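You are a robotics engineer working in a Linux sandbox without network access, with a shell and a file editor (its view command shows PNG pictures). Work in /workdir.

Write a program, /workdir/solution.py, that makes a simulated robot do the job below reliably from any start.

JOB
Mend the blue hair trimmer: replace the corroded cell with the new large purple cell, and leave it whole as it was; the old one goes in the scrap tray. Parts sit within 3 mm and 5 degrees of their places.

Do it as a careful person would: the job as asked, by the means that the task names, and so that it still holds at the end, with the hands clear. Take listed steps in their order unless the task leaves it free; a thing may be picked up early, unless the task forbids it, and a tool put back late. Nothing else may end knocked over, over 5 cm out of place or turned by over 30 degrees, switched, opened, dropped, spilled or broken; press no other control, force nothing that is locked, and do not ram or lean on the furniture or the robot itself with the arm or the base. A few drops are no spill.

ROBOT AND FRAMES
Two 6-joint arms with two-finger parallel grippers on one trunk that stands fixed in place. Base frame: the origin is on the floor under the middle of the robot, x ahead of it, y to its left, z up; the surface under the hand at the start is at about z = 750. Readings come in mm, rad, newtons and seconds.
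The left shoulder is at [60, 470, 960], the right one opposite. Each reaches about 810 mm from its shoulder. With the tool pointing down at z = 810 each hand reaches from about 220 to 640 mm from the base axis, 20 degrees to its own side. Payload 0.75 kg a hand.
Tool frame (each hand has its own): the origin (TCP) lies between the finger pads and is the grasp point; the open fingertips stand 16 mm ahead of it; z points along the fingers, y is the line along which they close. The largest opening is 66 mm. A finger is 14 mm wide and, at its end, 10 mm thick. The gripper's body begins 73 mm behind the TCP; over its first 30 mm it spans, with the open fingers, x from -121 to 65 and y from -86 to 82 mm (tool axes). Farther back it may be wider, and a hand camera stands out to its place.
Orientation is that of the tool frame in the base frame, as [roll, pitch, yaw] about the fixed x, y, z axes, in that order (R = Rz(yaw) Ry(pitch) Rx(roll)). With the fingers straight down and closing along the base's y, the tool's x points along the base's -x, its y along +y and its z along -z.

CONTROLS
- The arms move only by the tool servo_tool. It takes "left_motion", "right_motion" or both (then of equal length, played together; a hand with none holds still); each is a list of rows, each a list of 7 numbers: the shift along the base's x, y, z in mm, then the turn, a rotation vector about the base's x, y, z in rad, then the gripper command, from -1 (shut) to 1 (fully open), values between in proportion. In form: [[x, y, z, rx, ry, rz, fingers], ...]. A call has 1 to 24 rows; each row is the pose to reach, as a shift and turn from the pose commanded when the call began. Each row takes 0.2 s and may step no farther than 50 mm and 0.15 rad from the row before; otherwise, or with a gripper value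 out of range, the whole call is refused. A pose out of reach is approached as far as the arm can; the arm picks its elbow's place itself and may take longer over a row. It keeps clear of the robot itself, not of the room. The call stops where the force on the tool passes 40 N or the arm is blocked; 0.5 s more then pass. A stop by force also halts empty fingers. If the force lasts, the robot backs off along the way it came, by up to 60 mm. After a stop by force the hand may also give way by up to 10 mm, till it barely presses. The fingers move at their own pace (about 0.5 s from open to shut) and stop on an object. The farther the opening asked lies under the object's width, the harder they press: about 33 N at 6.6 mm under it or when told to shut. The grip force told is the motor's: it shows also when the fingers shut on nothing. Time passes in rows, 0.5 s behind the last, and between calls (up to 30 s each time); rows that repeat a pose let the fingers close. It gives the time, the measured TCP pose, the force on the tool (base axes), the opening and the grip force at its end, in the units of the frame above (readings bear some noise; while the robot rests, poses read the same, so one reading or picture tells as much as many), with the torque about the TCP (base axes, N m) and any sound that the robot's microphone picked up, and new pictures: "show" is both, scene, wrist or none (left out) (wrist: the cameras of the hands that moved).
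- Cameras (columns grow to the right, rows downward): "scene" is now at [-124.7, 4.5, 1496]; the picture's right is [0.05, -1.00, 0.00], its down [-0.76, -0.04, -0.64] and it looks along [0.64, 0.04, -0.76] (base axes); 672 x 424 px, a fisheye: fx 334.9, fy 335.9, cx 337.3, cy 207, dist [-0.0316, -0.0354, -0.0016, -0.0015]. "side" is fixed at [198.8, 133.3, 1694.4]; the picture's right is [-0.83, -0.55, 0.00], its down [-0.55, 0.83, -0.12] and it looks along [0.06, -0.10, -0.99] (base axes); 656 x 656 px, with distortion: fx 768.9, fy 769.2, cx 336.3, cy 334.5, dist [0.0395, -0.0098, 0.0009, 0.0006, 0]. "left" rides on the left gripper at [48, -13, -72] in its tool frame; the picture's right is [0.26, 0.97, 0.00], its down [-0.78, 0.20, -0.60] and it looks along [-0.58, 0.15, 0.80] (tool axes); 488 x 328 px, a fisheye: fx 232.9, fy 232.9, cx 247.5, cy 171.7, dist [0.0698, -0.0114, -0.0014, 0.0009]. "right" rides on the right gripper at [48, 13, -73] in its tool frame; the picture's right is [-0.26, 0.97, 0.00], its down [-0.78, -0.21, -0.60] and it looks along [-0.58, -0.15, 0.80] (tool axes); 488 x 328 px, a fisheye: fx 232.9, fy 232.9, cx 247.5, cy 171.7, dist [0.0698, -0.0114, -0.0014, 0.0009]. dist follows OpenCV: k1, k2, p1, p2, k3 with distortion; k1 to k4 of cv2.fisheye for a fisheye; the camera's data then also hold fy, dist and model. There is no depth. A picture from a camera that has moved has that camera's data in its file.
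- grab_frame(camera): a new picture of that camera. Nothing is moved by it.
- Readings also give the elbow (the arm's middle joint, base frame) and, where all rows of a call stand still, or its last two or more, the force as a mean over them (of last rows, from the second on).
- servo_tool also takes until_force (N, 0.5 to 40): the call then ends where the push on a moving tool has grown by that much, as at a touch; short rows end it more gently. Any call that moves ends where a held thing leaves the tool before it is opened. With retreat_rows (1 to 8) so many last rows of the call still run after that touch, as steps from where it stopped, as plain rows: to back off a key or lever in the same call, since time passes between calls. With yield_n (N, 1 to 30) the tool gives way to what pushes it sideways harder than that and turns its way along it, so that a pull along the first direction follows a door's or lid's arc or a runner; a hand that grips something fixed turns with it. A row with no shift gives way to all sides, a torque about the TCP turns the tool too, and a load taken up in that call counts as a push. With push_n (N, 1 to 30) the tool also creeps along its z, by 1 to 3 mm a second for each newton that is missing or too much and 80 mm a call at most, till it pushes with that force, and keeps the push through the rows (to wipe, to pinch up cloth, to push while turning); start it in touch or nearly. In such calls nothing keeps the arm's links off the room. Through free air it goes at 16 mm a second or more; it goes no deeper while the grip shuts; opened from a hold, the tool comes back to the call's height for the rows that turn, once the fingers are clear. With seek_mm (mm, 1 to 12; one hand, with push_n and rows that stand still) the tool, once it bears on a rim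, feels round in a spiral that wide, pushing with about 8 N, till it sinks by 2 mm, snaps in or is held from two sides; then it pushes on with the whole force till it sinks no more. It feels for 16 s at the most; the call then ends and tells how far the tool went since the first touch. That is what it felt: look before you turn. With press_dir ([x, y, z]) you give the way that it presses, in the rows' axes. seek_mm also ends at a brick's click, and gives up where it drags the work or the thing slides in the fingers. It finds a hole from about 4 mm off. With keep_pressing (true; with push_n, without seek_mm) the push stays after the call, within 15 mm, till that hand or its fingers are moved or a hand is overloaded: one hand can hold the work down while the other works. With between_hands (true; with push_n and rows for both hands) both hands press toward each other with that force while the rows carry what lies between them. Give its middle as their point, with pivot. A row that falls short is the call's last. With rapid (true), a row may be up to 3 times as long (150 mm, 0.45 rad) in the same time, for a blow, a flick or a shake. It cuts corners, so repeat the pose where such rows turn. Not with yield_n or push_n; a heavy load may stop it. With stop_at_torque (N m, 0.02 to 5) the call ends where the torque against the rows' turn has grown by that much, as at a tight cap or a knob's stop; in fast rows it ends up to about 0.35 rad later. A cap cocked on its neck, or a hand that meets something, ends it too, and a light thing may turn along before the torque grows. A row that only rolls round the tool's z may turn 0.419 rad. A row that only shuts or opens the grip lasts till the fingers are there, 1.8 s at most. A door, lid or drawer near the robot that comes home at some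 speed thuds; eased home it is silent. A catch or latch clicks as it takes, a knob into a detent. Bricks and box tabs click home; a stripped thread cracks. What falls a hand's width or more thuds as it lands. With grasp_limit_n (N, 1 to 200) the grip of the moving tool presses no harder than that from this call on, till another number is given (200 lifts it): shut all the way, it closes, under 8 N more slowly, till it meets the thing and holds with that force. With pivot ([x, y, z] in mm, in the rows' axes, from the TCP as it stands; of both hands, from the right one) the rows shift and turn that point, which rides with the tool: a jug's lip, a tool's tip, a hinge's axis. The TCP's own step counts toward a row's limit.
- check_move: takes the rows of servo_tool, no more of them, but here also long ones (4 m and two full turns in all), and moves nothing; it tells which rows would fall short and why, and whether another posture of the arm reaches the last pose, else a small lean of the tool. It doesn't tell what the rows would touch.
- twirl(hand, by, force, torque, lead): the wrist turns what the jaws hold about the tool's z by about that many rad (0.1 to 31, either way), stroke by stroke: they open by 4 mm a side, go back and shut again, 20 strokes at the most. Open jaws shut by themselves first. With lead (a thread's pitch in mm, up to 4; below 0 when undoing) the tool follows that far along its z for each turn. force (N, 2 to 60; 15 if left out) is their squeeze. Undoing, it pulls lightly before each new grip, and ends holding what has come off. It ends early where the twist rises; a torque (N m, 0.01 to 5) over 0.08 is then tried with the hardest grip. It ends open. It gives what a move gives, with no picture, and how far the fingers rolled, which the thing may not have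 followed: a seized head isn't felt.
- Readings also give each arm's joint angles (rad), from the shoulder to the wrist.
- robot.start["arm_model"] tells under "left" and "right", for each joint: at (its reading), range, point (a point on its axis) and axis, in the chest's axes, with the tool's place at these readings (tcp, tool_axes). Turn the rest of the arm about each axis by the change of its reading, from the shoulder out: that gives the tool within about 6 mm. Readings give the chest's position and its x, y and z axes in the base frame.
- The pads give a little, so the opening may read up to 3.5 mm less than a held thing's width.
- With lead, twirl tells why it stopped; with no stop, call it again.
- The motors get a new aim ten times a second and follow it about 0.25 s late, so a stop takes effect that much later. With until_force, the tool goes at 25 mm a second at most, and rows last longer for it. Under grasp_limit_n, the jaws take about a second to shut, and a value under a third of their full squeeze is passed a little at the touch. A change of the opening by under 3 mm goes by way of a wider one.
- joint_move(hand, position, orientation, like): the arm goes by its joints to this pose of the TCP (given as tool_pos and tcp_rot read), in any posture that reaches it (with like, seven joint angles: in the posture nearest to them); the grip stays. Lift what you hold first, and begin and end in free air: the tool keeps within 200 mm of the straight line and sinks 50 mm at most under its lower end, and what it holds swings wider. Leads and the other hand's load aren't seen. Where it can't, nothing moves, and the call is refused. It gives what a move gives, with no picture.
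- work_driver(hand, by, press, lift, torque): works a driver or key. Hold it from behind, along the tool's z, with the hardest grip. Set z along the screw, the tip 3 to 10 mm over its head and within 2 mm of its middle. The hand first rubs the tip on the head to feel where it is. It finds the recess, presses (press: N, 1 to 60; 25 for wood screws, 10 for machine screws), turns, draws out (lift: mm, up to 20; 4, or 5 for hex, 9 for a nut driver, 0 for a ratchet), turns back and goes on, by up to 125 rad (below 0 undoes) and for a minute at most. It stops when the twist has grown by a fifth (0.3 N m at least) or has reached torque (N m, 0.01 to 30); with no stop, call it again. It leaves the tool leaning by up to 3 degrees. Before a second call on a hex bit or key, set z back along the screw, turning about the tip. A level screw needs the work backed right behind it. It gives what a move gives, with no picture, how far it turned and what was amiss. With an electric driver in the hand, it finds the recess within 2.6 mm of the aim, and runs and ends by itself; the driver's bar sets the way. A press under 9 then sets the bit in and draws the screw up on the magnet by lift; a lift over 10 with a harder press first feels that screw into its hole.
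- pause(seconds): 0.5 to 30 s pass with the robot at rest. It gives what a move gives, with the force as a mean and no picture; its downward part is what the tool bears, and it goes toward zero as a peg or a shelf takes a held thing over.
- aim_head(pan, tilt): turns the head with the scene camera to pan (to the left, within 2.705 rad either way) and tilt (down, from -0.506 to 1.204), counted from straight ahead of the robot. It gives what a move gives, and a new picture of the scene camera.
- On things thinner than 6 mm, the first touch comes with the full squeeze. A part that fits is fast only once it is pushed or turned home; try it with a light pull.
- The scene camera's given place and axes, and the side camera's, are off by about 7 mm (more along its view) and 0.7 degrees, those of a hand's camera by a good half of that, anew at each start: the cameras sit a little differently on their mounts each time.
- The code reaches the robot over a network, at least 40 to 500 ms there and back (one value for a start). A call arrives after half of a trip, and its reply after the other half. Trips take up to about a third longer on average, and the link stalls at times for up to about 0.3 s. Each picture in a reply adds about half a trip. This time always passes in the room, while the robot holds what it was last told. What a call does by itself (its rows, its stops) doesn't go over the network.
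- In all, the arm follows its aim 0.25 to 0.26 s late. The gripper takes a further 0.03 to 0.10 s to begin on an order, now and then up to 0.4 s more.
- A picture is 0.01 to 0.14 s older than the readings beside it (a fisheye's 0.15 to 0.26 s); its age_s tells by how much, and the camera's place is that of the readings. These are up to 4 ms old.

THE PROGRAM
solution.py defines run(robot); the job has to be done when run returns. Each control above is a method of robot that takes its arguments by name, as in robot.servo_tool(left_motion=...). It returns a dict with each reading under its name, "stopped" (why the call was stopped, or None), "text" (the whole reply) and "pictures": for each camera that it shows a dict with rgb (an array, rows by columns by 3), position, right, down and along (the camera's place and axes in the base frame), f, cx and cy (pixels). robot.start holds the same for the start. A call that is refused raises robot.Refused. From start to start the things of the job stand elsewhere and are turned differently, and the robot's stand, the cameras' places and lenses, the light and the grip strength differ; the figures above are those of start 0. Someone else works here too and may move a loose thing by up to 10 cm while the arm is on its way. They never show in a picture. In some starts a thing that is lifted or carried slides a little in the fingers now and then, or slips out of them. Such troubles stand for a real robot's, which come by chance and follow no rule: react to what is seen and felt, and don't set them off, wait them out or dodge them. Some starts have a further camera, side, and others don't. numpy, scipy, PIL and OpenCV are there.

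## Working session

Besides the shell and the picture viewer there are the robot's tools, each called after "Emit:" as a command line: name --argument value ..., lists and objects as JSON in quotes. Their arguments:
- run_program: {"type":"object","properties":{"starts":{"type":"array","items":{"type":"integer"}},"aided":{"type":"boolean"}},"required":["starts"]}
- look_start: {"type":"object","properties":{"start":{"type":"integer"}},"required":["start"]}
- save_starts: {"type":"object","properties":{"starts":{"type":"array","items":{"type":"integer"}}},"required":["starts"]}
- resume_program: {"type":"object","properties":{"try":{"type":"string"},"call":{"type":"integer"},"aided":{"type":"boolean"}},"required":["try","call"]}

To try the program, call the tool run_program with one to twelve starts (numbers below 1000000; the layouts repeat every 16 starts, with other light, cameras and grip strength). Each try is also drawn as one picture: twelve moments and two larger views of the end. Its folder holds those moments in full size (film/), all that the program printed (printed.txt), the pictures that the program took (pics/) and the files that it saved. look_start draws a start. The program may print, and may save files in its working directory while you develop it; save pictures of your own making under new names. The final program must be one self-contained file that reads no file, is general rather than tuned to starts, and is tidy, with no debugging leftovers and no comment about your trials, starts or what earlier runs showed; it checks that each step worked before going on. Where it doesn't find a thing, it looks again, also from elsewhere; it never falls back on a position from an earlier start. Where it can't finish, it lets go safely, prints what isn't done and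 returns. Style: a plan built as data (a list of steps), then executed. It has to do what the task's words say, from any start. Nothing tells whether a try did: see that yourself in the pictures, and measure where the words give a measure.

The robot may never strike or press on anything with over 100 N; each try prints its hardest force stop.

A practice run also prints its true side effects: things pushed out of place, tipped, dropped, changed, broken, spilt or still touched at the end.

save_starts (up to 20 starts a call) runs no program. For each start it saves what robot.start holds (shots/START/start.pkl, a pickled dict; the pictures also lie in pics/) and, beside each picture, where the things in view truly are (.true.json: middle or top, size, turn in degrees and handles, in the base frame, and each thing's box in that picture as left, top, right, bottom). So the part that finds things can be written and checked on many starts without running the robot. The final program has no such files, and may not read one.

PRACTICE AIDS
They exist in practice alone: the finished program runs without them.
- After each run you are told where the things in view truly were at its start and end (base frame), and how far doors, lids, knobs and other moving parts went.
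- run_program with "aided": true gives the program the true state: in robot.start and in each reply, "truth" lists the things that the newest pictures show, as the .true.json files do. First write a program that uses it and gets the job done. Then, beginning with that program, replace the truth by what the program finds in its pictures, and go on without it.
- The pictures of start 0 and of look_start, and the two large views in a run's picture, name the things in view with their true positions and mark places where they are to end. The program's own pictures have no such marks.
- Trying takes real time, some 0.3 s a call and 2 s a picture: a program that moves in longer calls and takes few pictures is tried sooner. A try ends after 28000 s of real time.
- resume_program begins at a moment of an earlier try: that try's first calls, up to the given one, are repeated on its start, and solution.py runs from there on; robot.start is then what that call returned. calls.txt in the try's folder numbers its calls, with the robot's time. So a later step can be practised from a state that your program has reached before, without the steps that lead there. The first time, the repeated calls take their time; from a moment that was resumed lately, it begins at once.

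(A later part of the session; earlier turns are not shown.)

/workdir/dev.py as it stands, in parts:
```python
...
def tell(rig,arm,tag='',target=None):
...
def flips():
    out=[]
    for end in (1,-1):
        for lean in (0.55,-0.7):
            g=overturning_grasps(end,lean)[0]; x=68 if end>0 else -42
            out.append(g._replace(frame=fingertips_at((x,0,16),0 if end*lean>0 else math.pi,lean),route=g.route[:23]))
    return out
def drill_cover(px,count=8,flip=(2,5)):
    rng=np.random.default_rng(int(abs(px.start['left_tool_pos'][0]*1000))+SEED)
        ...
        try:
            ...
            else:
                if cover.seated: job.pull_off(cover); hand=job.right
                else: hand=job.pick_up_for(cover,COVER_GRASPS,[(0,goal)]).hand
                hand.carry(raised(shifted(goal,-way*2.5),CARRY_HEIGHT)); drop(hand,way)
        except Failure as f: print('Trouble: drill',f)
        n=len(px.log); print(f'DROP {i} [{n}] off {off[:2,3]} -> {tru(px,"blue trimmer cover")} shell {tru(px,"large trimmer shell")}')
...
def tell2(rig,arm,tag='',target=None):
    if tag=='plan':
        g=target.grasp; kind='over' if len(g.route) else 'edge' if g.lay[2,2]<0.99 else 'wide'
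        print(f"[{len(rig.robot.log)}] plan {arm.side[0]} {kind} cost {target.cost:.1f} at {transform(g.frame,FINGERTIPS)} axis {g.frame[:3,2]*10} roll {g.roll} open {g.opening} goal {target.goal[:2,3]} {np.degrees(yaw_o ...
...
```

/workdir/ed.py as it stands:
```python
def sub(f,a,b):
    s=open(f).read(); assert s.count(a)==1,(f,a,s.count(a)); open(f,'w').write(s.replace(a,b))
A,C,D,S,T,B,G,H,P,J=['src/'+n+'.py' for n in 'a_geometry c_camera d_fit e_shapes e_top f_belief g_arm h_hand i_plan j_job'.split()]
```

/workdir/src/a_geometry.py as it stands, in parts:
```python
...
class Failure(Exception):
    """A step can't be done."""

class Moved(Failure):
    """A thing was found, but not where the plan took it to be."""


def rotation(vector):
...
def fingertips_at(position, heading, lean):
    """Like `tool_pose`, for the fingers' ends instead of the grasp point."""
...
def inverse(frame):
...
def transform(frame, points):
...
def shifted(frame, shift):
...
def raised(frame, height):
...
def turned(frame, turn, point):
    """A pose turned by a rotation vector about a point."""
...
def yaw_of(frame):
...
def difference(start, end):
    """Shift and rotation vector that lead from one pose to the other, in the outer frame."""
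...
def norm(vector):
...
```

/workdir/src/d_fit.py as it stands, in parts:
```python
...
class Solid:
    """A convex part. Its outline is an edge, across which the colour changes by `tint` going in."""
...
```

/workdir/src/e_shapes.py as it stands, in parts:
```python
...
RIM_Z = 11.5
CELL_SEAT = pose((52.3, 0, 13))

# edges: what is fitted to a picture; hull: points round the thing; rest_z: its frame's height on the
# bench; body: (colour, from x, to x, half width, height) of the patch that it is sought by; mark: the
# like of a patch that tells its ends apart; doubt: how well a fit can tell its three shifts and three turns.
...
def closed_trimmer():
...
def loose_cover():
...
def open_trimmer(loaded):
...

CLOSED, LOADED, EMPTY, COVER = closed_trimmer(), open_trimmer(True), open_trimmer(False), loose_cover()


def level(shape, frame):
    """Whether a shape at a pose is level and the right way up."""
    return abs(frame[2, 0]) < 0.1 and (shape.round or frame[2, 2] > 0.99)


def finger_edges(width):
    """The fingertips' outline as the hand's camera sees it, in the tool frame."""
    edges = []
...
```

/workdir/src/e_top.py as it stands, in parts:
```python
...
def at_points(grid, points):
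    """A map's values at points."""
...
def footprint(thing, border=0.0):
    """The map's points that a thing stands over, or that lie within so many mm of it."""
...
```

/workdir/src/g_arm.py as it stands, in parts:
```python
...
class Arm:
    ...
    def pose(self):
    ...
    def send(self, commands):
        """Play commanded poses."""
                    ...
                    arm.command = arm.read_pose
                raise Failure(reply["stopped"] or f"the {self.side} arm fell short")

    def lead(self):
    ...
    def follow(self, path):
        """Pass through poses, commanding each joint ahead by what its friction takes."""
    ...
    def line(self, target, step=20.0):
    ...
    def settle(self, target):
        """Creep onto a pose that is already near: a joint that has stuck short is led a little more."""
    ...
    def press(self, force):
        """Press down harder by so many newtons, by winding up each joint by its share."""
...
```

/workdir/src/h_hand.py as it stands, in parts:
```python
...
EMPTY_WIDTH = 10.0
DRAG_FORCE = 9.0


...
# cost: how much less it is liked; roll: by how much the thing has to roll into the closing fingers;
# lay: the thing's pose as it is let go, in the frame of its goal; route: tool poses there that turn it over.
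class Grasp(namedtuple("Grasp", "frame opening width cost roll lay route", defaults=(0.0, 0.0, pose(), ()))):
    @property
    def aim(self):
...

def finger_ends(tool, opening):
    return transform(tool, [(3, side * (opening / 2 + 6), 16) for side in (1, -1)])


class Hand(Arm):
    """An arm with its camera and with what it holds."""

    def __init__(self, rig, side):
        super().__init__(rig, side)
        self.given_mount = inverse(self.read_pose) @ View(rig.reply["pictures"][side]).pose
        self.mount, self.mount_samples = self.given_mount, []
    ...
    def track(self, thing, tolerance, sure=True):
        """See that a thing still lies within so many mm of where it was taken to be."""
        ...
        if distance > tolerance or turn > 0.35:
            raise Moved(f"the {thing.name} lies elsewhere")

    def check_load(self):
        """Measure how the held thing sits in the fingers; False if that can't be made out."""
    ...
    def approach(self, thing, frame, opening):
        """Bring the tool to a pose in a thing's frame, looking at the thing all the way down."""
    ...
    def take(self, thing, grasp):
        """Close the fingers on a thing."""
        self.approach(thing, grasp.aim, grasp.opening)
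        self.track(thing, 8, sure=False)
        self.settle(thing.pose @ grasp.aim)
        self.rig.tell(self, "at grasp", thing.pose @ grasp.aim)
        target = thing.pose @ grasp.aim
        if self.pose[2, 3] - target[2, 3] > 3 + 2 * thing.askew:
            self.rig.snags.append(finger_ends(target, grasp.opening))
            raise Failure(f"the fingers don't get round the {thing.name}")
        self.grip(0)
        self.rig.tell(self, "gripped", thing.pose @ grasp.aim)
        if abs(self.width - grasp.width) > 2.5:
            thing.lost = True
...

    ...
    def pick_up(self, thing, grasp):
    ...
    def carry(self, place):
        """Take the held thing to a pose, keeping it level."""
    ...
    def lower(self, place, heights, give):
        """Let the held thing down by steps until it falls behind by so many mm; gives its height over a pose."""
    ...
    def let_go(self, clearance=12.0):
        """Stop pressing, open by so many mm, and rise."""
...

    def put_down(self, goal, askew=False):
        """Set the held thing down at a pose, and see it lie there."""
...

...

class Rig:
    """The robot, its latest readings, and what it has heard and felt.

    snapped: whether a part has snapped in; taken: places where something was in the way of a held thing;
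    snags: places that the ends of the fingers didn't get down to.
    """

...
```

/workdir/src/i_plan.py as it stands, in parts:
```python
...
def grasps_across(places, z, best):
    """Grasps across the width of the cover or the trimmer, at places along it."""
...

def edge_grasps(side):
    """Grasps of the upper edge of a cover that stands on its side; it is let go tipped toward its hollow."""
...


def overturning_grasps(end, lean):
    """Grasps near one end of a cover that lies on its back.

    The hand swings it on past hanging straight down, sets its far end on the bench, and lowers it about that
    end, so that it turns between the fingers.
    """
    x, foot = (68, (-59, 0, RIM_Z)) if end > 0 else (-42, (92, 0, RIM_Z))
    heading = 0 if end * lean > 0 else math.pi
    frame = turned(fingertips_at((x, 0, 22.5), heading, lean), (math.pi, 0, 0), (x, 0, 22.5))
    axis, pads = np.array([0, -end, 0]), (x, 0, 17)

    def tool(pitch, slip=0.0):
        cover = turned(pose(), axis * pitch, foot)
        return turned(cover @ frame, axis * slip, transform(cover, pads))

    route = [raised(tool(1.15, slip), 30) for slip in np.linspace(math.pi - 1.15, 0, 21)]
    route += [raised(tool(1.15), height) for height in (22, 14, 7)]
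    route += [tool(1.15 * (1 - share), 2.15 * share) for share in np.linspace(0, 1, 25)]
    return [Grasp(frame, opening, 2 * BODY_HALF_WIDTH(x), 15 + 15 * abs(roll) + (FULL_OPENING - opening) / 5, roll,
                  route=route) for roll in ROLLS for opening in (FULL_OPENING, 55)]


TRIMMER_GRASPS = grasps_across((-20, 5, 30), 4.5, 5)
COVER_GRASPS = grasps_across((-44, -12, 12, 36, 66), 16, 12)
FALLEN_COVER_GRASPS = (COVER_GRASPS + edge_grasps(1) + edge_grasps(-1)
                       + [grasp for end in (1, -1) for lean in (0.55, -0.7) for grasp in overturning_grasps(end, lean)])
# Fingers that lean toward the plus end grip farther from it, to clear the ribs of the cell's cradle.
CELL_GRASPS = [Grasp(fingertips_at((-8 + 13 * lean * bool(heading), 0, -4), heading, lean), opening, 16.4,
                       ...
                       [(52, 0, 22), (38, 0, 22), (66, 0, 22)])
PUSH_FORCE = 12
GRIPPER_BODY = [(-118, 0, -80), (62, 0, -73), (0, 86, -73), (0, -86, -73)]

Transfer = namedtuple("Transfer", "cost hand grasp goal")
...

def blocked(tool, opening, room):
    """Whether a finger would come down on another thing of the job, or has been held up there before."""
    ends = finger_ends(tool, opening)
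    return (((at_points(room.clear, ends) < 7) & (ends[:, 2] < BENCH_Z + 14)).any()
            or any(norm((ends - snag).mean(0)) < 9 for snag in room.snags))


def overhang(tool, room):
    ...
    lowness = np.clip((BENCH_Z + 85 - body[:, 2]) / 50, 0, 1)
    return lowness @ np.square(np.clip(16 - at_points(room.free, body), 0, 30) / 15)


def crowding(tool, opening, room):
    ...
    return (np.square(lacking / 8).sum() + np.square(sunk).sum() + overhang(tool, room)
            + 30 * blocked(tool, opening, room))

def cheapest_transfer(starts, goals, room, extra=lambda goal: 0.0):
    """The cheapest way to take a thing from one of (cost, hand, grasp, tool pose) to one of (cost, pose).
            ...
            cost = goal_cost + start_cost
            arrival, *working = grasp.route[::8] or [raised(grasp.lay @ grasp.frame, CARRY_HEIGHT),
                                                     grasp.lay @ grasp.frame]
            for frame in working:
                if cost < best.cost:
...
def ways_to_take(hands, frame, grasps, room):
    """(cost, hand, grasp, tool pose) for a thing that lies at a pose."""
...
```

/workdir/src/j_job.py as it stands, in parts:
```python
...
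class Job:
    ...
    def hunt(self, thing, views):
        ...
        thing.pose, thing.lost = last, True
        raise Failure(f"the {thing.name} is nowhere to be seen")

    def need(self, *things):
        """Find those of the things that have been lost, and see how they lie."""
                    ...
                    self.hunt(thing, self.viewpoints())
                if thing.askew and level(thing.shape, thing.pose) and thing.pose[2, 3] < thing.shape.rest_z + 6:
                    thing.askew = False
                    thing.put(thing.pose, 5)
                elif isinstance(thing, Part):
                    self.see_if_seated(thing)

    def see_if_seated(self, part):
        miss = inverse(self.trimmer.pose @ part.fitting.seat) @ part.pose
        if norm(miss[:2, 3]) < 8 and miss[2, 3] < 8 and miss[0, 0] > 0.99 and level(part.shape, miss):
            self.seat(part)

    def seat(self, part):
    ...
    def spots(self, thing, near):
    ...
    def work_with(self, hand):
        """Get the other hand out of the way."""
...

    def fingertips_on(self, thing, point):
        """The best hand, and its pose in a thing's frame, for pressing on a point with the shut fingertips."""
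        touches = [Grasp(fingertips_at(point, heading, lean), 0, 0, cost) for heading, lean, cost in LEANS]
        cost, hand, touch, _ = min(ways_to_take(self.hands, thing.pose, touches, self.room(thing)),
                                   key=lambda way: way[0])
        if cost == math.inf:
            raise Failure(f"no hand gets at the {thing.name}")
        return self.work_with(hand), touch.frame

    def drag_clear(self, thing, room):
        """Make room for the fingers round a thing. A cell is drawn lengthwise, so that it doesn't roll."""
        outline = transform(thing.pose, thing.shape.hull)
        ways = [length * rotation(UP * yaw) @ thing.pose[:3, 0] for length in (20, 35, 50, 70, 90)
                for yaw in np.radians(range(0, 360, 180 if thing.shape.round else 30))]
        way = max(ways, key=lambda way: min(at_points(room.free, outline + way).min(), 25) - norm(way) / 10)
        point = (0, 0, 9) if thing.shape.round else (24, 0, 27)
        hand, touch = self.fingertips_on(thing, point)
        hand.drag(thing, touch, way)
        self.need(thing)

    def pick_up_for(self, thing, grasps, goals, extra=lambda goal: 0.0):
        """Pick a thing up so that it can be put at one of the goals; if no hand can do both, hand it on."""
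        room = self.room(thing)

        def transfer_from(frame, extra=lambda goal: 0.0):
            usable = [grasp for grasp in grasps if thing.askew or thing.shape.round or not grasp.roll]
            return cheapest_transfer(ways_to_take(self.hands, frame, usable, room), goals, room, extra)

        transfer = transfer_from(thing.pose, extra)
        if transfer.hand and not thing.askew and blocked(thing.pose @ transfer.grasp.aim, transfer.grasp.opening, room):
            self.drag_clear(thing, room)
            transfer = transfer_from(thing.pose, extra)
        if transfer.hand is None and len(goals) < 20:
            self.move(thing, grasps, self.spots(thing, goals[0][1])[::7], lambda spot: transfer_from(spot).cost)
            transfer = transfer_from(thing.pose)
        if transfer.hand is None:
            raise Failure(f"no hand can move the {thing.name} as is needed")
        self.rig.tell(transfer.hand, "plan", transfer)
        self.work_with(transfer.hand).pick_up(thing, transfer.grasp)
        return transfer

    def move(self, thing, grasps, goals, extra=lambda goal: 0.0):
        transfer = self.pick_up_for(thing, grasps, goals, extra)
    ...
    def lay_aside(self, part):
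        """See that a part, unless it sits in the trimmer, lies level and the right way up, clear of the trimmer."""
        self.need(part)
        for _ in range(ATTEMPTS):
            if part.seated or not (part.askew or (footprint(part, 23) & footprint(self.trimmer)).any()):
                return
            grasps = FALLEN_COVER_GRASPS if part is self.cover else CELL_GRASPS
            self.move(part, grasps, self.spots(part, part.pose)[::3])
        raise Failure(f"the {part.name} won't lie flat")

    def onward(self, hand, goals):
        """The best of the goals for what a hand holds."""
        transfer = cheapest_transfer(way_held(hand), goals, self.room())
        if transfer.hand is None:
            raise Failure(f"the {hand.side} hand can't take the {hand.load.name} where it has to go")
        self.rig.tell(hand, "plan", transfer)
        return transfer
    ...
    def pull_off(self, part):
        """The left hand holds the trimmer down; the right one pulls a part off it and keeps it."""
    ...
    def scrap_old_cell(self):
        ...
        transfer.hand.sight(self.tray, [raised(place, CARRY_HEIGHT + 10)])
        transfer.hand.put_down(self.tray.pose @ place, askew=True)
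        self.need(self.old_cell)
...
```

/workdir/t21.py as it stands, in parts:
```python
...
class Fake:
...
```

```bash
cd /workdir && cat src/f_belief.py src/d_fit.py | head -230
```

```text
# ---------------------------------------------------------------- where things are

class Thing:
    """A thing of the job. Its pose is None while it is held or sits in the trimmer."""

    def __init__(self, belief, name, shape):
        self.belief, self.name, self.shape = belief, name, shape
        self.states = belief.extend(self, [1] * 6)
        self.pose = None
        self.askew = self.lost = False

    def correct(self, change):
        if self.pose is not None:
            self.pose = moved(self.pose, change)

    def put(self, frame, doubt=15.0):
        """Take the thing to lie at a pose, give or take so many mm; flat on the bench unless it is askew."""
        self.pose = frame if self.askew else flat_pose(*frame[:2, 3], yaw_of(frame), self.shape.rest_z)
        loose = float(self.askew)
        self.belief.forget(self.states, (doubt, doubt, 10 * loose, 0.1 * loose, 0.1 * loose, doubt * 0.005))


class Belief:
    """Kalman filter over the errors of the arms' readings and the poses of the things."""

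    def __init__(self):
        self.covariance = np.zeros((0, 0))
        self.owners = []

    def extend(self, owner, spread):
        self.owners.append(owner)
        first = len(self.covariance)
        self.covariance = linalg.block_diag(self.covariance, np.diag(np.square(spread)))
        return np.arange(first, first + len(spread))

    def forget(self, states, spread):
        self.covariance[states, :] = self.covariance[:, states] = 0
        self.loosen(states, spread)

    def loosen(self, states, spread):
        self.covariance[states, states] += np.square(spread)

    def tilt_doubt(self, owner):
        return math.sqrt(self.covariance[owner.states[3:5], owner.states[3:5]].max())

    def drift(self, arm):
        """The errors change with the arm's posture."""
        change = difference(arm.last_look, arm.read_pose)
        way, angle = norm(change[:3]), min(norm(change[3:]), 1.5)
        self.loosen(arm.states, [0.6 + 0.008 * way + 5 * angle] * 3 + [0.002 + 4e-5 * way + 0.025 * angle] * 3)
        arm.last_look = arm.read_pose

    def update(self, arm, thing, found, information):
        """Take in a pose at which an arm's camera has found a thing."""
        axes = linalg.block_diag(found[:3, :3], found[:3, :3])
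        noise = np.linalg.inv(information / 2 + np.diag([1e-4] * 3 + [1.0] * 3))
        noise += np.diag(np.square(thing.shape.doubt))
        noise = axes @ noise @ axes.T
        slopes = np.zeros((6, len(self.covariance)))
        slopes[:, arm.states] = -np.eye(6)
        slopes[:3, arm.states[3:]] = np.cross(np.eye(3), found[:3, 3] - arm.pose[:3, 3])
        slopes[:, thing.states] = np.eye(6)
        miss = difference(thing.pose, found)
        for states, spread in ((thing.states, (10, 10, 0, 0, 0, 0.1)), (arm.states, [5] * 3 + [0.03] * 3),
                               (None, None)):
            weight = np.linalg.inv(slopes @ self.covariance @ slopes.T + noise)
            if states is None or miss @ weight @ miss < 14:
                break
            self.loosen(states, spread)
        gain = self.covariance @ slopes.T @ weight
        self.covariance -= gain @ slopes @ self.covariance
        self.covariance = (self.covariance + self.covariance.T) / 2
        change = gain @ miss
        for owner in self.owners:
            owner.correct(change[owner.states])


# ---------------------------------------------------------------- fitting shapes to pictures

def densify(line, spacing=1.0):
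    along = np.r_[0, np.cumsum(np.linalg.norm(np.diff(line[:, :3], axis=0), axis=1))]
    places = np.linspace(0, along[-1], int(along[-1] / spacing) + 2)
    return np.stack([np.interp(places, along, column) for column in line.T], 1)


class Solid:
    """A convex part. Its outline is an edge, across which the colour changes by `tint` going in."""

    def __init__(self, points, tint=None, behind=()):
        self.points, self.tint, self.behind = np.asarray(points, float), tint, behind

    def curve(self, seen):
        rays = unit(transform(seen, self.points))
        axis = unit(unit(rays.min(0) + rays.max(0)) + unit(rays.mean(0)))
        side = unit(np.cross(axis, (0.3, 0.9, -0.3)))
        flat = rays @ np.stack([side, np.cross(axis, side)], 1) / np.maximum(rays @ axis, 0.02)[:, None]
        order = cv2.convexHull(flat.astype(np.float32), returnPoints=False)[:, 0]
        points = densify(self.points[np.r_[order, order[0]]])
        return points, np.ones(len(points), bool)

    def mask(self, view, seen):
        image = np.zeros(view.rgb.shape[:2], np.uint8)
        pixels = view.project(transform(seen, self.curve(seen)[0]))
        return cv2.fillPoly(image, [np.round(pixels).astype(np.int32)], 1)


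class Seam:
    """A line on a surface; seen from outside, the colour to its right differs by `tint`."""

    def __init__(self, points, normals, tint, behind=()):
        line = densify(np.hstack([points, np.broadcast_to(normals, np.shape(points))]))
        self.points, self.normals, self.tint, self.behind = line[:, :3], unit(line[:, 3:]), tint, behind

    def curve(self, seen):
        toward_camera = unit(inverse(seen)[:3, 3] - self.points)
        return self.points, (toward_camera * self.normals).sum(1) > 0.25


def edge_points(view, features, seen):
    """Points about 4 pixels apart on the visible edges: 3-D places, image normals, tints."""
    height, width = view.hidden.shape
    found = []
    for feature in features:
        points, visible = feature.curve(seen)
        pixels = view.project(transform(seen, points))
        steps = np.gradient(pixels, axis=0)
        along = np.cumsum(np.linalg.norm(steps, axis=1))
        visible = visible & (np.diff(along // 4, prepend=0) > 0)
        blocked = view.hidden
        for solid in feature.behind:
            blocked = blocked | cv2.dilate(solid.mask(view, seen), np.ones((3, 3)))
        column, row = np.round(pixels).astype(int).T
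        visible &= (column > 2) & (column < width - 3) & (row > 2) & (row < height - 3)
        visible[visible] = blocked[row[visible], column[visible]] == 0
        normals = unit(steps[visible]) @ np.array([[0, 1], [-1, 0]])
        tints = np.tile(feature.tint if feature.tint is not None else (0, 0, 0), (visible.sum(), 1))
        found.append(np.hstack([points[visible], normals, tints]))
    found = np.vstack(found)
    return found[:, :3], found[:, 3:5], found[:, 5:]


def match_edges(view, pixels, normals, tints, reach):
    """How far along each normal the best edge lies, and how much it counts (0 to 1)."""
    offsets = np.arange(-reach - 1.5, reach + 1.51, 0.5)
    tangents = normals[:, ::-1] * (1, -1)
    lines = pixels[:, None] + offsets[None, :, None] * normals[:, None]
    colours = sum(view.sample(view.tone, lines + side * tangents[:, None]) for side in (-1.3, 0, 1.3)) / 3
    change = colours[:, 4:] - colours[:, :-4]
    offsets = offsets[2:-2]
    strength = np.where(tints.any(1)[:, None], np.einsum("nkc,nc->nk", change, tints),
                        np.linalg.norm(change, axis=2) / 1.7)
    before, middle, after = strength[:, :-2], strength[:, 1:-1], strength[:, 2:]
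    peaks = (middle > before) & (middle >= after) & (middle > 0)
    merit = peaks * np.sqrt(np.abs(middle)) * np.exp(-0.5 * (offsets[1:-1] / (0.7 * reach)) ** 2)
    rows, best = np.arange(len(pixels)), merit.argmax(1)
    before, middle, after = before[rows, best], middle[rows, best], after[rows, best]
    fraction = 0.5 * (before - after) / np.minimum(before - 2 * middle + after, -1e-6)
    weights = peaks[rows, best] * np.clip((middle - 0.25) / 0.9, 0, 1)
    return offsets[1:-1][best] + 0.5 * np.clip(fraction, -1, 1), weights


Fit = namedtuple("Fit", "seen share count information")


def fit(view, features, guess, spread):
    """Refine a thing's pose in the camera's frame.

    `spread` is how uncertain the guess is: three shifts and three turns in the thing's own axes.
    Gives the pose, the share and number of its edges that were found, and what they tell of it.
    """
    seen = guess
    stiffness = np.diag(1 / np.asarray(spread, float) ** 2)
    for reach in (7, 5, 4, 3, 3, 2.5):
        points, normals, tints = edge_points(view, features, seen)
        if len(points) < 10:
            return Fit(guess, 0.0, 0, None)
        pixels = view.project(transform(seen, points))
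        offsets, weights = match_edges(view, pixels, normals, tints, reach)
        slopes = np.stack([((view.project(transform(seen, points + 0.1 * axis)) - pixels) * normals).sum(1)
                           for axis in np.eye(3)], 1) / 0.1
        jacobian = np.hstack([slopes, np.cross(points, slopes)])
        pull = difference(np.eye(4), inverse(seen) @ guess)
        step = np.zeros(6)
        for scale in np.array([0.6, 0.4, 0.3, 0.25, 0.25]) * reach:
            misses = offsets - jacobian @ step
            trust = weights / (1 + (misses / scale) ** 2) ** 2 / max(1.0, scale) ** 2
            step = np.linalg.solve(jacobian.T * trust @ jacobian + stiffness,
                                   jacobian.T * trust @ offsets + stiffness @ pull)
        seen = seen @ moved(np.eye(4), step)
    good = (weights > 0.2) & (np.abs(offsets - jacobian @ step) < 1.2)
    return Fit(seen, good.sum() / max(len(good), 40), int(good.sum()), jacobian.T * trust @ jacobian)


def best_fit(view, features, guess, spread, shifts, yaws=(0.0,)):
    """Like `fit`, but first looks for the thing at these shifts and yaws from the guess."""
    points, normals, tints = edge_points(view, features, guess)
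    tinted = np.flatnonzero(tints.any(1))
    if len(tinted) < 12:
        return Fit(guess, 0.0, 0, None)
    chosen = tinted[::max(1, len(tinted) // 60)]
    points, normals, tints = points[chosen], normals[chosen], tints[chosen]
    contrast = []
    for yaw in yaws:
        pixels = view.project(transform(guess, points @ rotation(UP * yaw).T + shifts[:, None]))
        change = view.sample(view.tone, pixels + 3 * normals) - view.sample(view.tone, pixels - 3 * normals)
        contrast.append(np.clip((change * tints).sum(2), -1, 2).mean(1))
    contrast = np.array(contrast)
    best = Fit(guess, 0.0, 0, None)
    for nudge in (None, None, None, (0, 0, 5), (0, 0, -5), (0, 2, 0), (0, -2, 0)):
        if nudge is None:
            turn, place = np.unravel_index(contrast.argmax(), contrast.shape)
            contrast[:, np.linalg.norm(shifts - shifts[place], axis=1) < 4] = -9
            start = pose(shifts[place], rotation(UP * yaws[turn]))
        else:
            so_far = inverse(guess) @ best.seen
            start = pose(so_far[:3, 3] + nudge, rotation(UP * yaw_of(so_far)))
        best = max(best, fit(view, features, guess @ start, spread), key=lambda result: result.share)
        if best.share > 0.88 or (nudge and best.share < 0.4):
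            break
    return best


def lattice(reaches, steps):
    """A grid of shifts about zero."""
    axes = [np.arange(-(reach // step), reach // step + 1) * step for reach, step in zip(reaches, steps)]
    return np.stack(np.meshgrid(*axes), -1).reshape(-1, 3)
```

```bash
cd /workdir && cat > /tmp/e.py <<'EOF'
from ed import *
sub(A,'''class Moved(Failure):
    """A thing was found, but not where the plan took it to be."""
''','''class Hindered(Failure):
    """An arm didn't get to where it was sent."""
''')
sub(H,'raise Moved(','raise Failure(')
sub(G,'''                raise Failure(reply["stopped"] or f"the {self.side} arm fell short")
''','''                reason = reply["stopped"] or f"the {self.side} arm fell short"
                raise (Failure if "held thing" in reason else Hindered)(reason)
''')
sub(S,'''CLOSED, LOADED, EMPTY, COVER = closed_trimmer(), open_trimmer(True), open_trimmer(False), loose_cover()


def level(shape, frame):
    """Whether a shape at a pose is level and the right way up."""
    return abs(frame[2, 0]) < 0.1 and (shape.round or frame[2, 2] > 0.99)
''','''CLOSED, LOADED, EMPTY, COVER = closed_trimmer(), open_trimmer(True), open_trimmer(False), loose_cover()
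# A cover on its back has a shape of its own, whose frame is turned over so that its z points up again.
UPTURN = turned(pose(), (math.pi, 0, 0), COVER.middle)
UPTURNED = COVER._replace(edges=[Solid(transform(UPTURN, COVER.hull), BLUER)], mark=None)


def tilt_of(shape, frame):
    """How far a shape at a pose is from lying level; a cell's roll doesn't count."""
    return math.asin(abs(frame[2, 0])) if shape.round else math.acos(min(frame[2, 2], 1))
''')
sub(S,'''CELL_SEAT = pose((52.3, 0, 13))

''','''CELL_SEAT = pose((52.3, 0, 13))


''')
sub(H,'''# lay: the thing's pose as it is let go, in the frame of its goal; route: tool poses there that turn it over.
class Grasp(namedtuple("Grasp", "frame opening width cost roll lay route", defaults=(0.0, 0.0, pose(), ()))):
''','''# route: tool poses, in the frame of the thing's goal, that turn it over on the way there.
class Grasp(namedtuple("Grasp", "frame opening width cost roll route", defaults=(0.0, 0.0, ()))):
''')
sub(H,'''def finger_ends(tool, opening):
    return transform(tool, [(3, side * (opening / 2 + 6), 16) for side in (1, -1)])


''','')
sub(H,'''        self.approach(thing, grasp.aim, grasp.opening)
        self.track(thing, 8, sure=False)
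        self.settle(thing.pose @ grasp.aim)
        self.rig.tell(self, "at grasp", thing.pose @ grasp.aim)
        target = thing.pose @ grasp.aim
        if self.pose[2, 3] - target[2, 3] > 3 + 2 * thing.askew:
            self.rig.snags.append(finger_ends(target, grasp.opening))
            raise Failure(f"the fingers don't get round the {thing.name}")
''','''        try:
            self.approach(thing, grasp.aim, grasp.opening)
            self.track(thing, 8, sure=False)
            self.settle(thing.pose @ grasp.aim)
            self.rig.tell(self, "at grasp", thing.pose @ grasp.aim)
            if (self.pose - thing.pose @ grasp.aim)[2, 3] > 3 + 3 * thing.askew:
                raise Hindered(f"the fingers don't get round the {thing.name}")
        except Hindered:
            self.rig.snags.append(thing.pose @ grasp.aim)
            raise
''')
a=open(H).read(); i=a.index('    def put_down'); j=a.index('class Rig')
a=a[:i]+'''    def put_down(self, goal):
        """Bring the held thing to a pose and leave it there."""
        try:
            (self.turn_over if self.grasp.route else self.set_down)(goal)
        except Hindered:
            self.rig.taken.append(goal[:2, 3])
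            raise

    def set_down(self, goal, askew=False):
        """Let the held thing down until it rests, let go, and see it lie there."""
        thing = self.load
        self.carry(raised(goal, CARRY_HEIGHT))
        measured = self.check_load()
        heights = (14, 7, 3, -1, -5, -9, -13)
        if self.lower(goal, heights if measured else (35, 28, 21) + heights, 3) > 11 and measured:
            self.line(raised(goal @ inverse(self.held), CARRY_HEIGHT))
            raise Hindered(f"something is in the way of the {thing.name}")
        thing.lost, thing.askew = not measured, askew or not measured
        thing.put(goal, 5)
        self.let_go()
        if measured:
            self.track(thing, 50)

    def turn_over(self, goal):
        """Lead the held cover along the route that lays it the right way up."""
        cover, tools = self.load, [goal @ tool for tool in self.grasp.route]
        self.carry(tools[0] @ self.held)
        self.follow(tools[1:])
        self.rig.tell(self, "turned over", tools[-1])
        cover.shape, cover.askew, cover.lost = COVER, True, True
        cover.put(goal)
        self.let_go()

    def shove(self, thing, touch, way, force):
        """Move the shut fingertips a level way from a pose at a thing, pressing down with so many newtons."""
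        self.approach(thing, touch, 0)
        self.settle(thing.pose @ touch)
        thing.lost = True
        self.press(force)
        self.send([shifted(self.command, way * share) for share in np.linspace(0, 1, int(norm(way) / 4) + 2)])
        self.rig.tell(self, "dragged", shifted(thing.pose @ touch, way))
        self.let_go()
        thing.put(shifted(thing.pose, way))


'''+a[j:]
a=a.replace("snags: places that the ends of the fingers didn't get down to.","snags: tool poses that a hand didn't get to.")
open(H,'w').write(a)

a=open(P).read(); i=a.index('def edge_grasps'); j=a.index('# Fingers that lean')
a=a[:i]+'''def overturning_grasps(end, lean):
    """Grasps near one end of a cover that lies on its back.

    The hand swings it on past hanging straight down, leans its far end on the bench, and lowers it about that
    end, so that it turns between the fingers.
    """
    x, foot = (68, (-59, 0, RIM_Z)) if end > 0 else (-42, (92, 0, RIM_Z))
    frame, axis = fingertips_at((x, 0, 16), 0 if end > 0 else math.pi, lean), np.array([0, -end, 0])

    def tool(pitch, slip, height):
        cover = turned(UPTURN, axis * pitch, foot)
        return raised(turned(cover @ frame, axis * slip, transform(cover, (x, 0, 21.5))), height)

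    route = [tool(1.15, slip, 30) for slip in np.linspace(math.pi - 1.15, 0, 21)]
    route += [tool(1.15, 0, height) for height in (20, 10, 0)]
    route += [tool(pitch, np.interp(pitch, (0, 0.8, 1.15), (2.2, 0.35, 0)), np.interp(pitch, (0, 0.8), (4, -8)))
              for pitch in np.linspace(1.15, 0, 25)]
    return [Grasp(frame, FULL_OPENING, 2 * BODY_HALF_WIDTH(x), route=route)]


TRIMMER_GRASPS = grasps_across((-20, 5, 30), 4.5, 5)
COVER_GRASPS = grasps_across((-44, -12, 12, 36, 66), 16, 12)
OVERTURNING_GRASPS = [overturning_grasp(end, lean) for end in (1, -1) for lean in (0.4, 0.55)]
'''+a[j:]
a=a.replace('def overturning_grasps(end, lean):\n    """Grasps near','def overturning_grasp(end, lean):\n    """A grasp near').replace("return [Grasp(frame, FULL_OPENING, 2 * BODY_HALF_WIDTH(x), route=route)]","return Grasp(frame, FULL_OPENING, 2 * BODY_HALF_WIDTH(x), route=route)")
open(P,'w').write(a)
sub(P,"(0, 86, -73), (0, -86, -73)]","(0, 86, -73), (0, -86, -73), (50, 0, -170)]")
sub(P,'''def blocked(tool, opening, room):
    """Whether a finger would come down on another thing of the job, or has been held up there before."""
    ends = finger_ends(tool, opening)
    return (((at_points(room.clear, ends) < 7) & (ends[:, 2] < BENCH_Z + 14)).any()
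            or any(norm((ends - snag).mean(0)) < 9 for snag in room.snags))
''','''def finger_ends(tool, opening):
    return transform(tool, [(3, side * (opening / 2 + 6), 16) for side in (1, -1)])


def blocks(tool, opening, room):
    """How much speaks against a tool pose: a finger on another thing of the job, and each snag near it."""
    ends, changes = finger_ends(tool, opening), [difference(tool, snag) for snag in room.snags]
    return (int(((at_points(room.clear, ends) < 7) & (ends[:, 2] < BENCH_Z + 14)).any())
            + sum(norm(change[:3]) < (35 if norm(change[3:]) < 0.15 else 10) for change in changes))
''')
sub(P,"30 * blocked(tool, opening, room))","30 * blocks(tool, opening, room))")
sub(P,"np.clip(16 - at_points(room.free, body), 0, 30) / 15","np.clip(16 - at_points(room.free, body), 0, 45) / 15")
sub(P,'''            arrival, *working = grasp.route[::8] or [raised(grasp.lay @ grasp.frame, CARRY_HEIGHT),
                                                     grasp.lay @ grasp.frame]
''','''            arrival, *working = grasp.route[::6] or [raised(grasp.frame, CARRY_HEIGHT), grasp.frame]
''')
sub(J,'''                if thing.askew and level(thing.shape, thing.pose) and thing.pose[2, 3] < thing.shape.rest_z + 6:
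                    thing.askew = False
                    thing.put(thing.pose, 5)
                elif isinstance(thing, Part):
                    self.see_if_seated(thing)

    def see_if_seated(self, part):
        miss = inverse(self.trimmer.pose @ part.fitting.seat) @ part.pose
        if norm(miss[:2, 3]) < 8 and miss[2, 3] < 8 and miss[0, 0] > 0.99 and level(part.shape, miss):
            self.seat(part)
''','''                if thing.askew:
                    self.see_how_it_lies(thing)

    def see_how_it_lies(self, thing):
        """A fallen thing may lie flat on the bench, in its seat, or askew on something; the cover on its back, too."""
        if thing is self.cover and thing.pose[2, 2] < 0:
            thing.shape = UPTURNED if thing.shape is COVER else COVER
            thing.put(thing.pose @ UPTURN, 5)
        gaps = self.room(thing).free[footprint(thing)]
        if gaps.size and gaps.mean() > 0 and tilt_of(thing.shape, thing.pose) < (0.35 if gaps.min() > 0 else 0.13):
            thing.askew = False
            thing.put(thing.pose, 5)
        elif isinstance(thing, Part) and thing.shape is not UPTURNED:
            miss = inverse(self.trimmer.pose @ thing.fitting.seat) @ thing.pose
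            if norm(miss[:2, 3]) < 8 and miss[2, 3] < 8 and miss[0, 0] > 0.99 and tilt_of(thing.shape, miss) < 0.13:
                self.seat(thing)
''')
a=open(J).read(); i=a.index('    def fingertips_on'); j=a.index('    def move(')
a=a[:i]+'''    def fingertips_on(self, thing, point):
        """The best hand, and its pose in a thing's frame, for coming down on a point with the shut fingertips."""
        touches = [Grasp(fingertips_at((0, 0, 0), heading, lean), 0, 0, cost) for heading, lean, cost in LEANS]
        place = pose(transform(thing.pose, point), rotation(UP * yaw_of(thing.pose)))
        cost, hand, _, tool = min(ways_to_take(self.hands, place, touches, self.room(thing)), key=lambda way: way[0])
        if cost == math.inf:
            raise Failure(f"no hand gets at the {thing.name}")
        return self.work_with(hand), inverse(thing.pose) @ tool

    def drag_clear(self, thing):
        """Make room for the fingers round a thing. A cell is drawn lengthwise, so that it doesn't roll."""
        outline, free = transform(thing.pose, thing.shape.hull), self.room(thing).free
        ways = [length * rotation(UP * (yaw_of(thing.pose) + turn))[:, 0] for length in (20, 35, 50, 70, 90)
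                for turn in np.radians(range(0, 360, 180 if thing.shape.round else 30))]
        way = max(ways, key=lambda way: min(at_points(free, outline + way).min(), 25) - norm(way) / 10)
        point = (0, 0, 9) if thing.shape.round else (24, 0, 14 if thing.shape is UPTURNED else 27)
        hand, touch = self.fingertips_on(thing, point)
        hand.shove(thing, touch, way, DRAG_FORCE)

    def topple(self, cover):
        """Push the upper edge of a steeply leaning cover away from what it leans on, so that it comes to lie flat."""
        outward = -np.sign(cover.pose[2, 1]) * rotation(UP * yaw_of(cover.pose))[:, 1]
        middle, top = transform(cover.pose, COVER.middle), transform(cover.pose, COVER.hull)[:, 2].max()
        start = np.r_[(middle - 42 * outward)[:2], max(top - 11, BENCH_Z + 30)]
        hand, touch = self.fingertips_on(cover, transform(inverse(cover.pose), start))
        hand.shove(cover, touch, 48 * outward, 0)

    def turn_over(self, cover):
        """Turn over a cover that lies on its back; if there is no room for that, take it elsewhere first."""
        room = self.room(cover)

        def awkwardness(frame):
            return min(cost for cost, *_ in ways_to_take(self.hands, frame, OVERTURNING_GRASPS, room))

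        if cover.askew or awkwardness(cover.pose) > 3:
            self.move(cover, COVER_GRASPS, self.spots(cover, cover.pose)[::3], lambda spot: 5 * awkwardness(spot))
        if cover.shape is UPTURNED and not cover.askew:
            self.move(cover, OVERTURNING_GRASPS, self.spots(cover, cover.pose @ pose(2 * COVER.middle, TOOL_DOWN))[::3])

    def pick_up_for(self, thing, grasps, goals, extra=lambda goal: 0.0):
        """Pick a thing up so that it can be put at one of the goals; if no hand can do both, hand it on."""
        room = self.room(thing)

        def transfer_from(frame, extra=lambda goal: 0.0):
            usable = [grasp for grasp in grasps if thing.askew or thing.shape.round or not grasp.roll]
            return cheapest_transfer(ways_to_take(self.hands, frame, usable, room), goals, room, extra)

        transfer = transfer_from(thing.pose, extra)
        if transfer.hand is None and len(goals) < 20:
            self.move(thing, grasps, self.spots(thing, goals[0][1])[::7], lambda spot: transfer_from(spot).cost)
            transfer = transfer_from(thing.pose)
        if transfer.hand is None:
            raise Failure(f"no hand can move the {thing.name} as is needed")
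        if blocks(thing.pose @ transfer.grasp.aim, transfer.grasp.opening, room):
            self.drag_clear(thing)
            raise Failure(f"there was no room for the fingers round the {thing.name}")
        self.rig.tell(transfer.hand, "plan", transfer)
        self.work_with(transfer.hand).pick_up(thing, transfer.grasp)
        return transfer

'''+a[j:]
open(J,'w').write(a)
sub(J,'''        self.need(part)
        for _ in range(ATTEMPTS):
            if part.seated or not (part.askew or (footprint(part, 23) & footprint(self.trimmer)).any()):
                return
            grasps = FALLEN_COVER_GRASPS if part is self.cover else CELL_GRASPS
            self.move(part, grasps, self.spots(part, part.pose)[::3])
''','''        for _ in range(ATTEMPTS):
            self.need(part)
            if part.seated:
                return
            if part is self.cover and abs(part.pose[2, 1]) > 0.55:
                self.topple(part)
            elif part.shape is UPTURNED:
                self.turn_over(part)
            elif part.askew or (footprint(part, 23) & footprint(self.trimmer)).any():
                self.move(part, part.fitting.grasps, self.spots(part, part.pose)[::3])
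            else:
                return
''')
sub(J,"transfer.hand.put_down(self.tray.pose @ place, askew=True)","transfer.hand.set_down(self.tray.pose @ place, askew=True)")
sub(H,"DRAG_FORCE = 9.0\n","")
sub(P,"PUSH_FORCE = 12\n","PUSH_FORCE = 12\nDRAG_FORCE = 9\n")
s=open('dev.py').read()
s=s.replace("kind='over' if len(g.route) else 'edge' if g.lay[2,2]<0.99 else 'wide'","kind='over' if len(g.route) else 'wide'")
s=s.replace("""        for lean in (0.55,-0.7):
            g=overturning_grasps(end,lean)[0]; x=68 if end>0 else -42
            out.append(g._replace(frame=fingertips_at((x,0,16),0 if end*lean>0 else math.pi,lean),route=g.route[:23]))
""","""        for lean in (0.55,0.4):
            g=overturning_grasp(end,lean); out.append(g._replace(route=g.route[:23]))
""")
s=s.replace("""            else:
                if cover.seated: job.pull_off(cover); hand=job.right
                else: hand=job.pick_up_for(cover,COVER_GRASPS,[(0,goal)]).hand
""","""            else:
                if i%2==0:
                    side=rng.choice((1,-1)); way=way*0.1
                    if at_points(edge,transform(job.trimmer.pose,(0,side*70,0)))<25: side=-side
                    goal=job.trimmer.pose@turned(pose((rng.uniform(-45,60),side*rng.uniform(14,22),-22)),(-side*rng.uniform(0.5,0.8),0,0),(0,0,19))
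                if cover.seated: job.pull_off(cover); hand=job.right
                else: hand=job.pick_up_for(cover,COVER_GRASPS,[(0,raised(goal,22*(i%2==0)))]).hand
                if i%2==0: hand.carry(raised(goal,70))
""").replace("flip=(2,5)","flip=(3,)")
open('dev.py','w').write(s)
EOF
PYTHONPATH=/workdir python /tmp/e.py && grep -n "level(\|Moved\|blocked" src/*.py; python t21.py
```

```text
src/d_fit.py:54:        blocked = view.hidden
src/d_fit.py:56:            blocked = blocked | cv2.dilate(solid.mask(view, seen), np.ones((3, 3)))
src/d_fit.py:59:        visible[visible] = blocked[row[visible], column[visible]] == 0
0 (429,157,-60) l >(449,-3,-80) c8 |0.4s| r >(389,-203,-80) c3 | cell l >(458,-54,-80) c3 | cover r >(449,-3,-80) c0 2s
1 (462,74,-90) l >(442,34,-100) c9 |0.4s| r >(322,14,-70) c4 | cell l >(433,-17,-100) c2 | cover r >(442,34,-100) c2 2s
2 (461,40,-10) l >(441,40,-110) c6 |2.0s| r >(561,-140,-100) c6 | cell l >(423,-9,-110) c8 roll | cover r >(441,40,-110) c1 4s
3 (363,34,-55) r >(403,-86,-75) c10 |0.4s| r >(303,14,-85) c3 | cell r >(416,-137,-75) c9 roll | cover r >(403,-86,-75) c1 3s
4 (347,39,-105) |0.0s| r >(407,-101,-95) c6 | cell l >(333,-12,-105) c9 roll | cover r >(347,39,-105) c2 2s
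5 (383,17,-120) l >(303,-3,-90) c12 |0.5s| r >(483,-23,-90) c6 | cell l >(304,-55,-90) c0 | cover r >(303,-3,-90) c1 2s
6 (368,90,-65) l >(308,130,-95) c13 |0.9s| r >(428,-170,-95) c6 | cell l >(303,78,-95) c0 | cover r >(308,130,-95) c2 3s
7 (355,81,-125) l >(335,61,-105) c4 |0.5s| r >(455,21,-95) c5 | cell l >(321,11,-105) c1 | cover l >(335,61,-105) c1 2s
8 (421,-24,-130) r >(401,16,-110) c11 |0.6s| r >(561,-144,-100) c6 | cell l >(383,-34,-110) c4 | cover r >(401,16,-110) c1 3s
9 (384,-50,-170) r >(384,-30,-110) c3 |0.6s| r >(484,-30,-110) c2 | cell r >(366,-79,-110) c5 roll | cover r >(384,-30,-110) c0 3s
10 (391,-44,-130) r >(351,-4,-100) c7 |0.5s| r >(451,-164,-90) c5 | cell r >(342,-56,-100) c5 roll | cover r >(351,-4,-100) c0 2s
11 (490,90,-135) l >(370,90,-95) c19 |1.3s| r >(510,-250,-95) c8 | cell l >(365,37,-95) c1 | cover r >(370,90,-95) c1 3s
12 (393,112,-120) l >(313,112,-90) c10 |0.7s| r >(493,-148,-90) c7 | cell l >(314,60,-90) c3 | cover r >(313,112,-90) c1 2s
13 (384,-21,-85) |0.0s| r >(504,-61,-95) c2 | cell r >(388,-73,-85) c1 | cover r >(384,-21,-85) c0 2s
14 (414,4,-105) |0.0s| r >(494,-36,-105) c6 | cell r >(401,-47,-105) c5 | cover r >(414,4,-105) c4 2s
15 (409,98,-40) l >(369,98,-140) c6 |0.8s| r >(449,-182,90) c7 | cell l >(329,65,-140) c0 | cover r >(369,98,-140) c2 4s
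```

```bash
cd /workdir && python - <<'EOF'
s=open('dev.py').read()
s=s.replace("goal=job.trimmer.pose@turned(pose((rng.uniform(-45,60),side*rng.uniform(14,22),-22)),(-side*rng.uniform(0.5,0.8),0,0),(0,0,19))","goal=job.trimmer.pose@pose((rng.uniform(-45,60),side*rng.uniform(16,24),-22))@turned(pose(),(-side*rng.uniform(0.45,0.7),0,0),(0,0,19))")
s=s.replace("[(0,raised(goal,22*(i%2==0)))]","[(0,raised(goal,45*(i%2==0)))]")
open('dev.py','w').write(s)
EOF
cat > g.sh <<'EOF'
#!/bin/bash
grep -E "DROP|STUDY|plan|Trouble|Done|Not done|at grasp|gripped|reach|dragged|turned over|held|Error" runs/$1/out.txt | sed -n "/^DROP $2/,/one $3/p" | sed 's/ axis/ ax/; s/Trouble: /T:/; s/ (the readings.*//' | grep -v '!! .*stopped' | cut -c1-${4:-150}
EOF
chmod +x g.sh; python -c "import dev"
```

```text
(no output)
```

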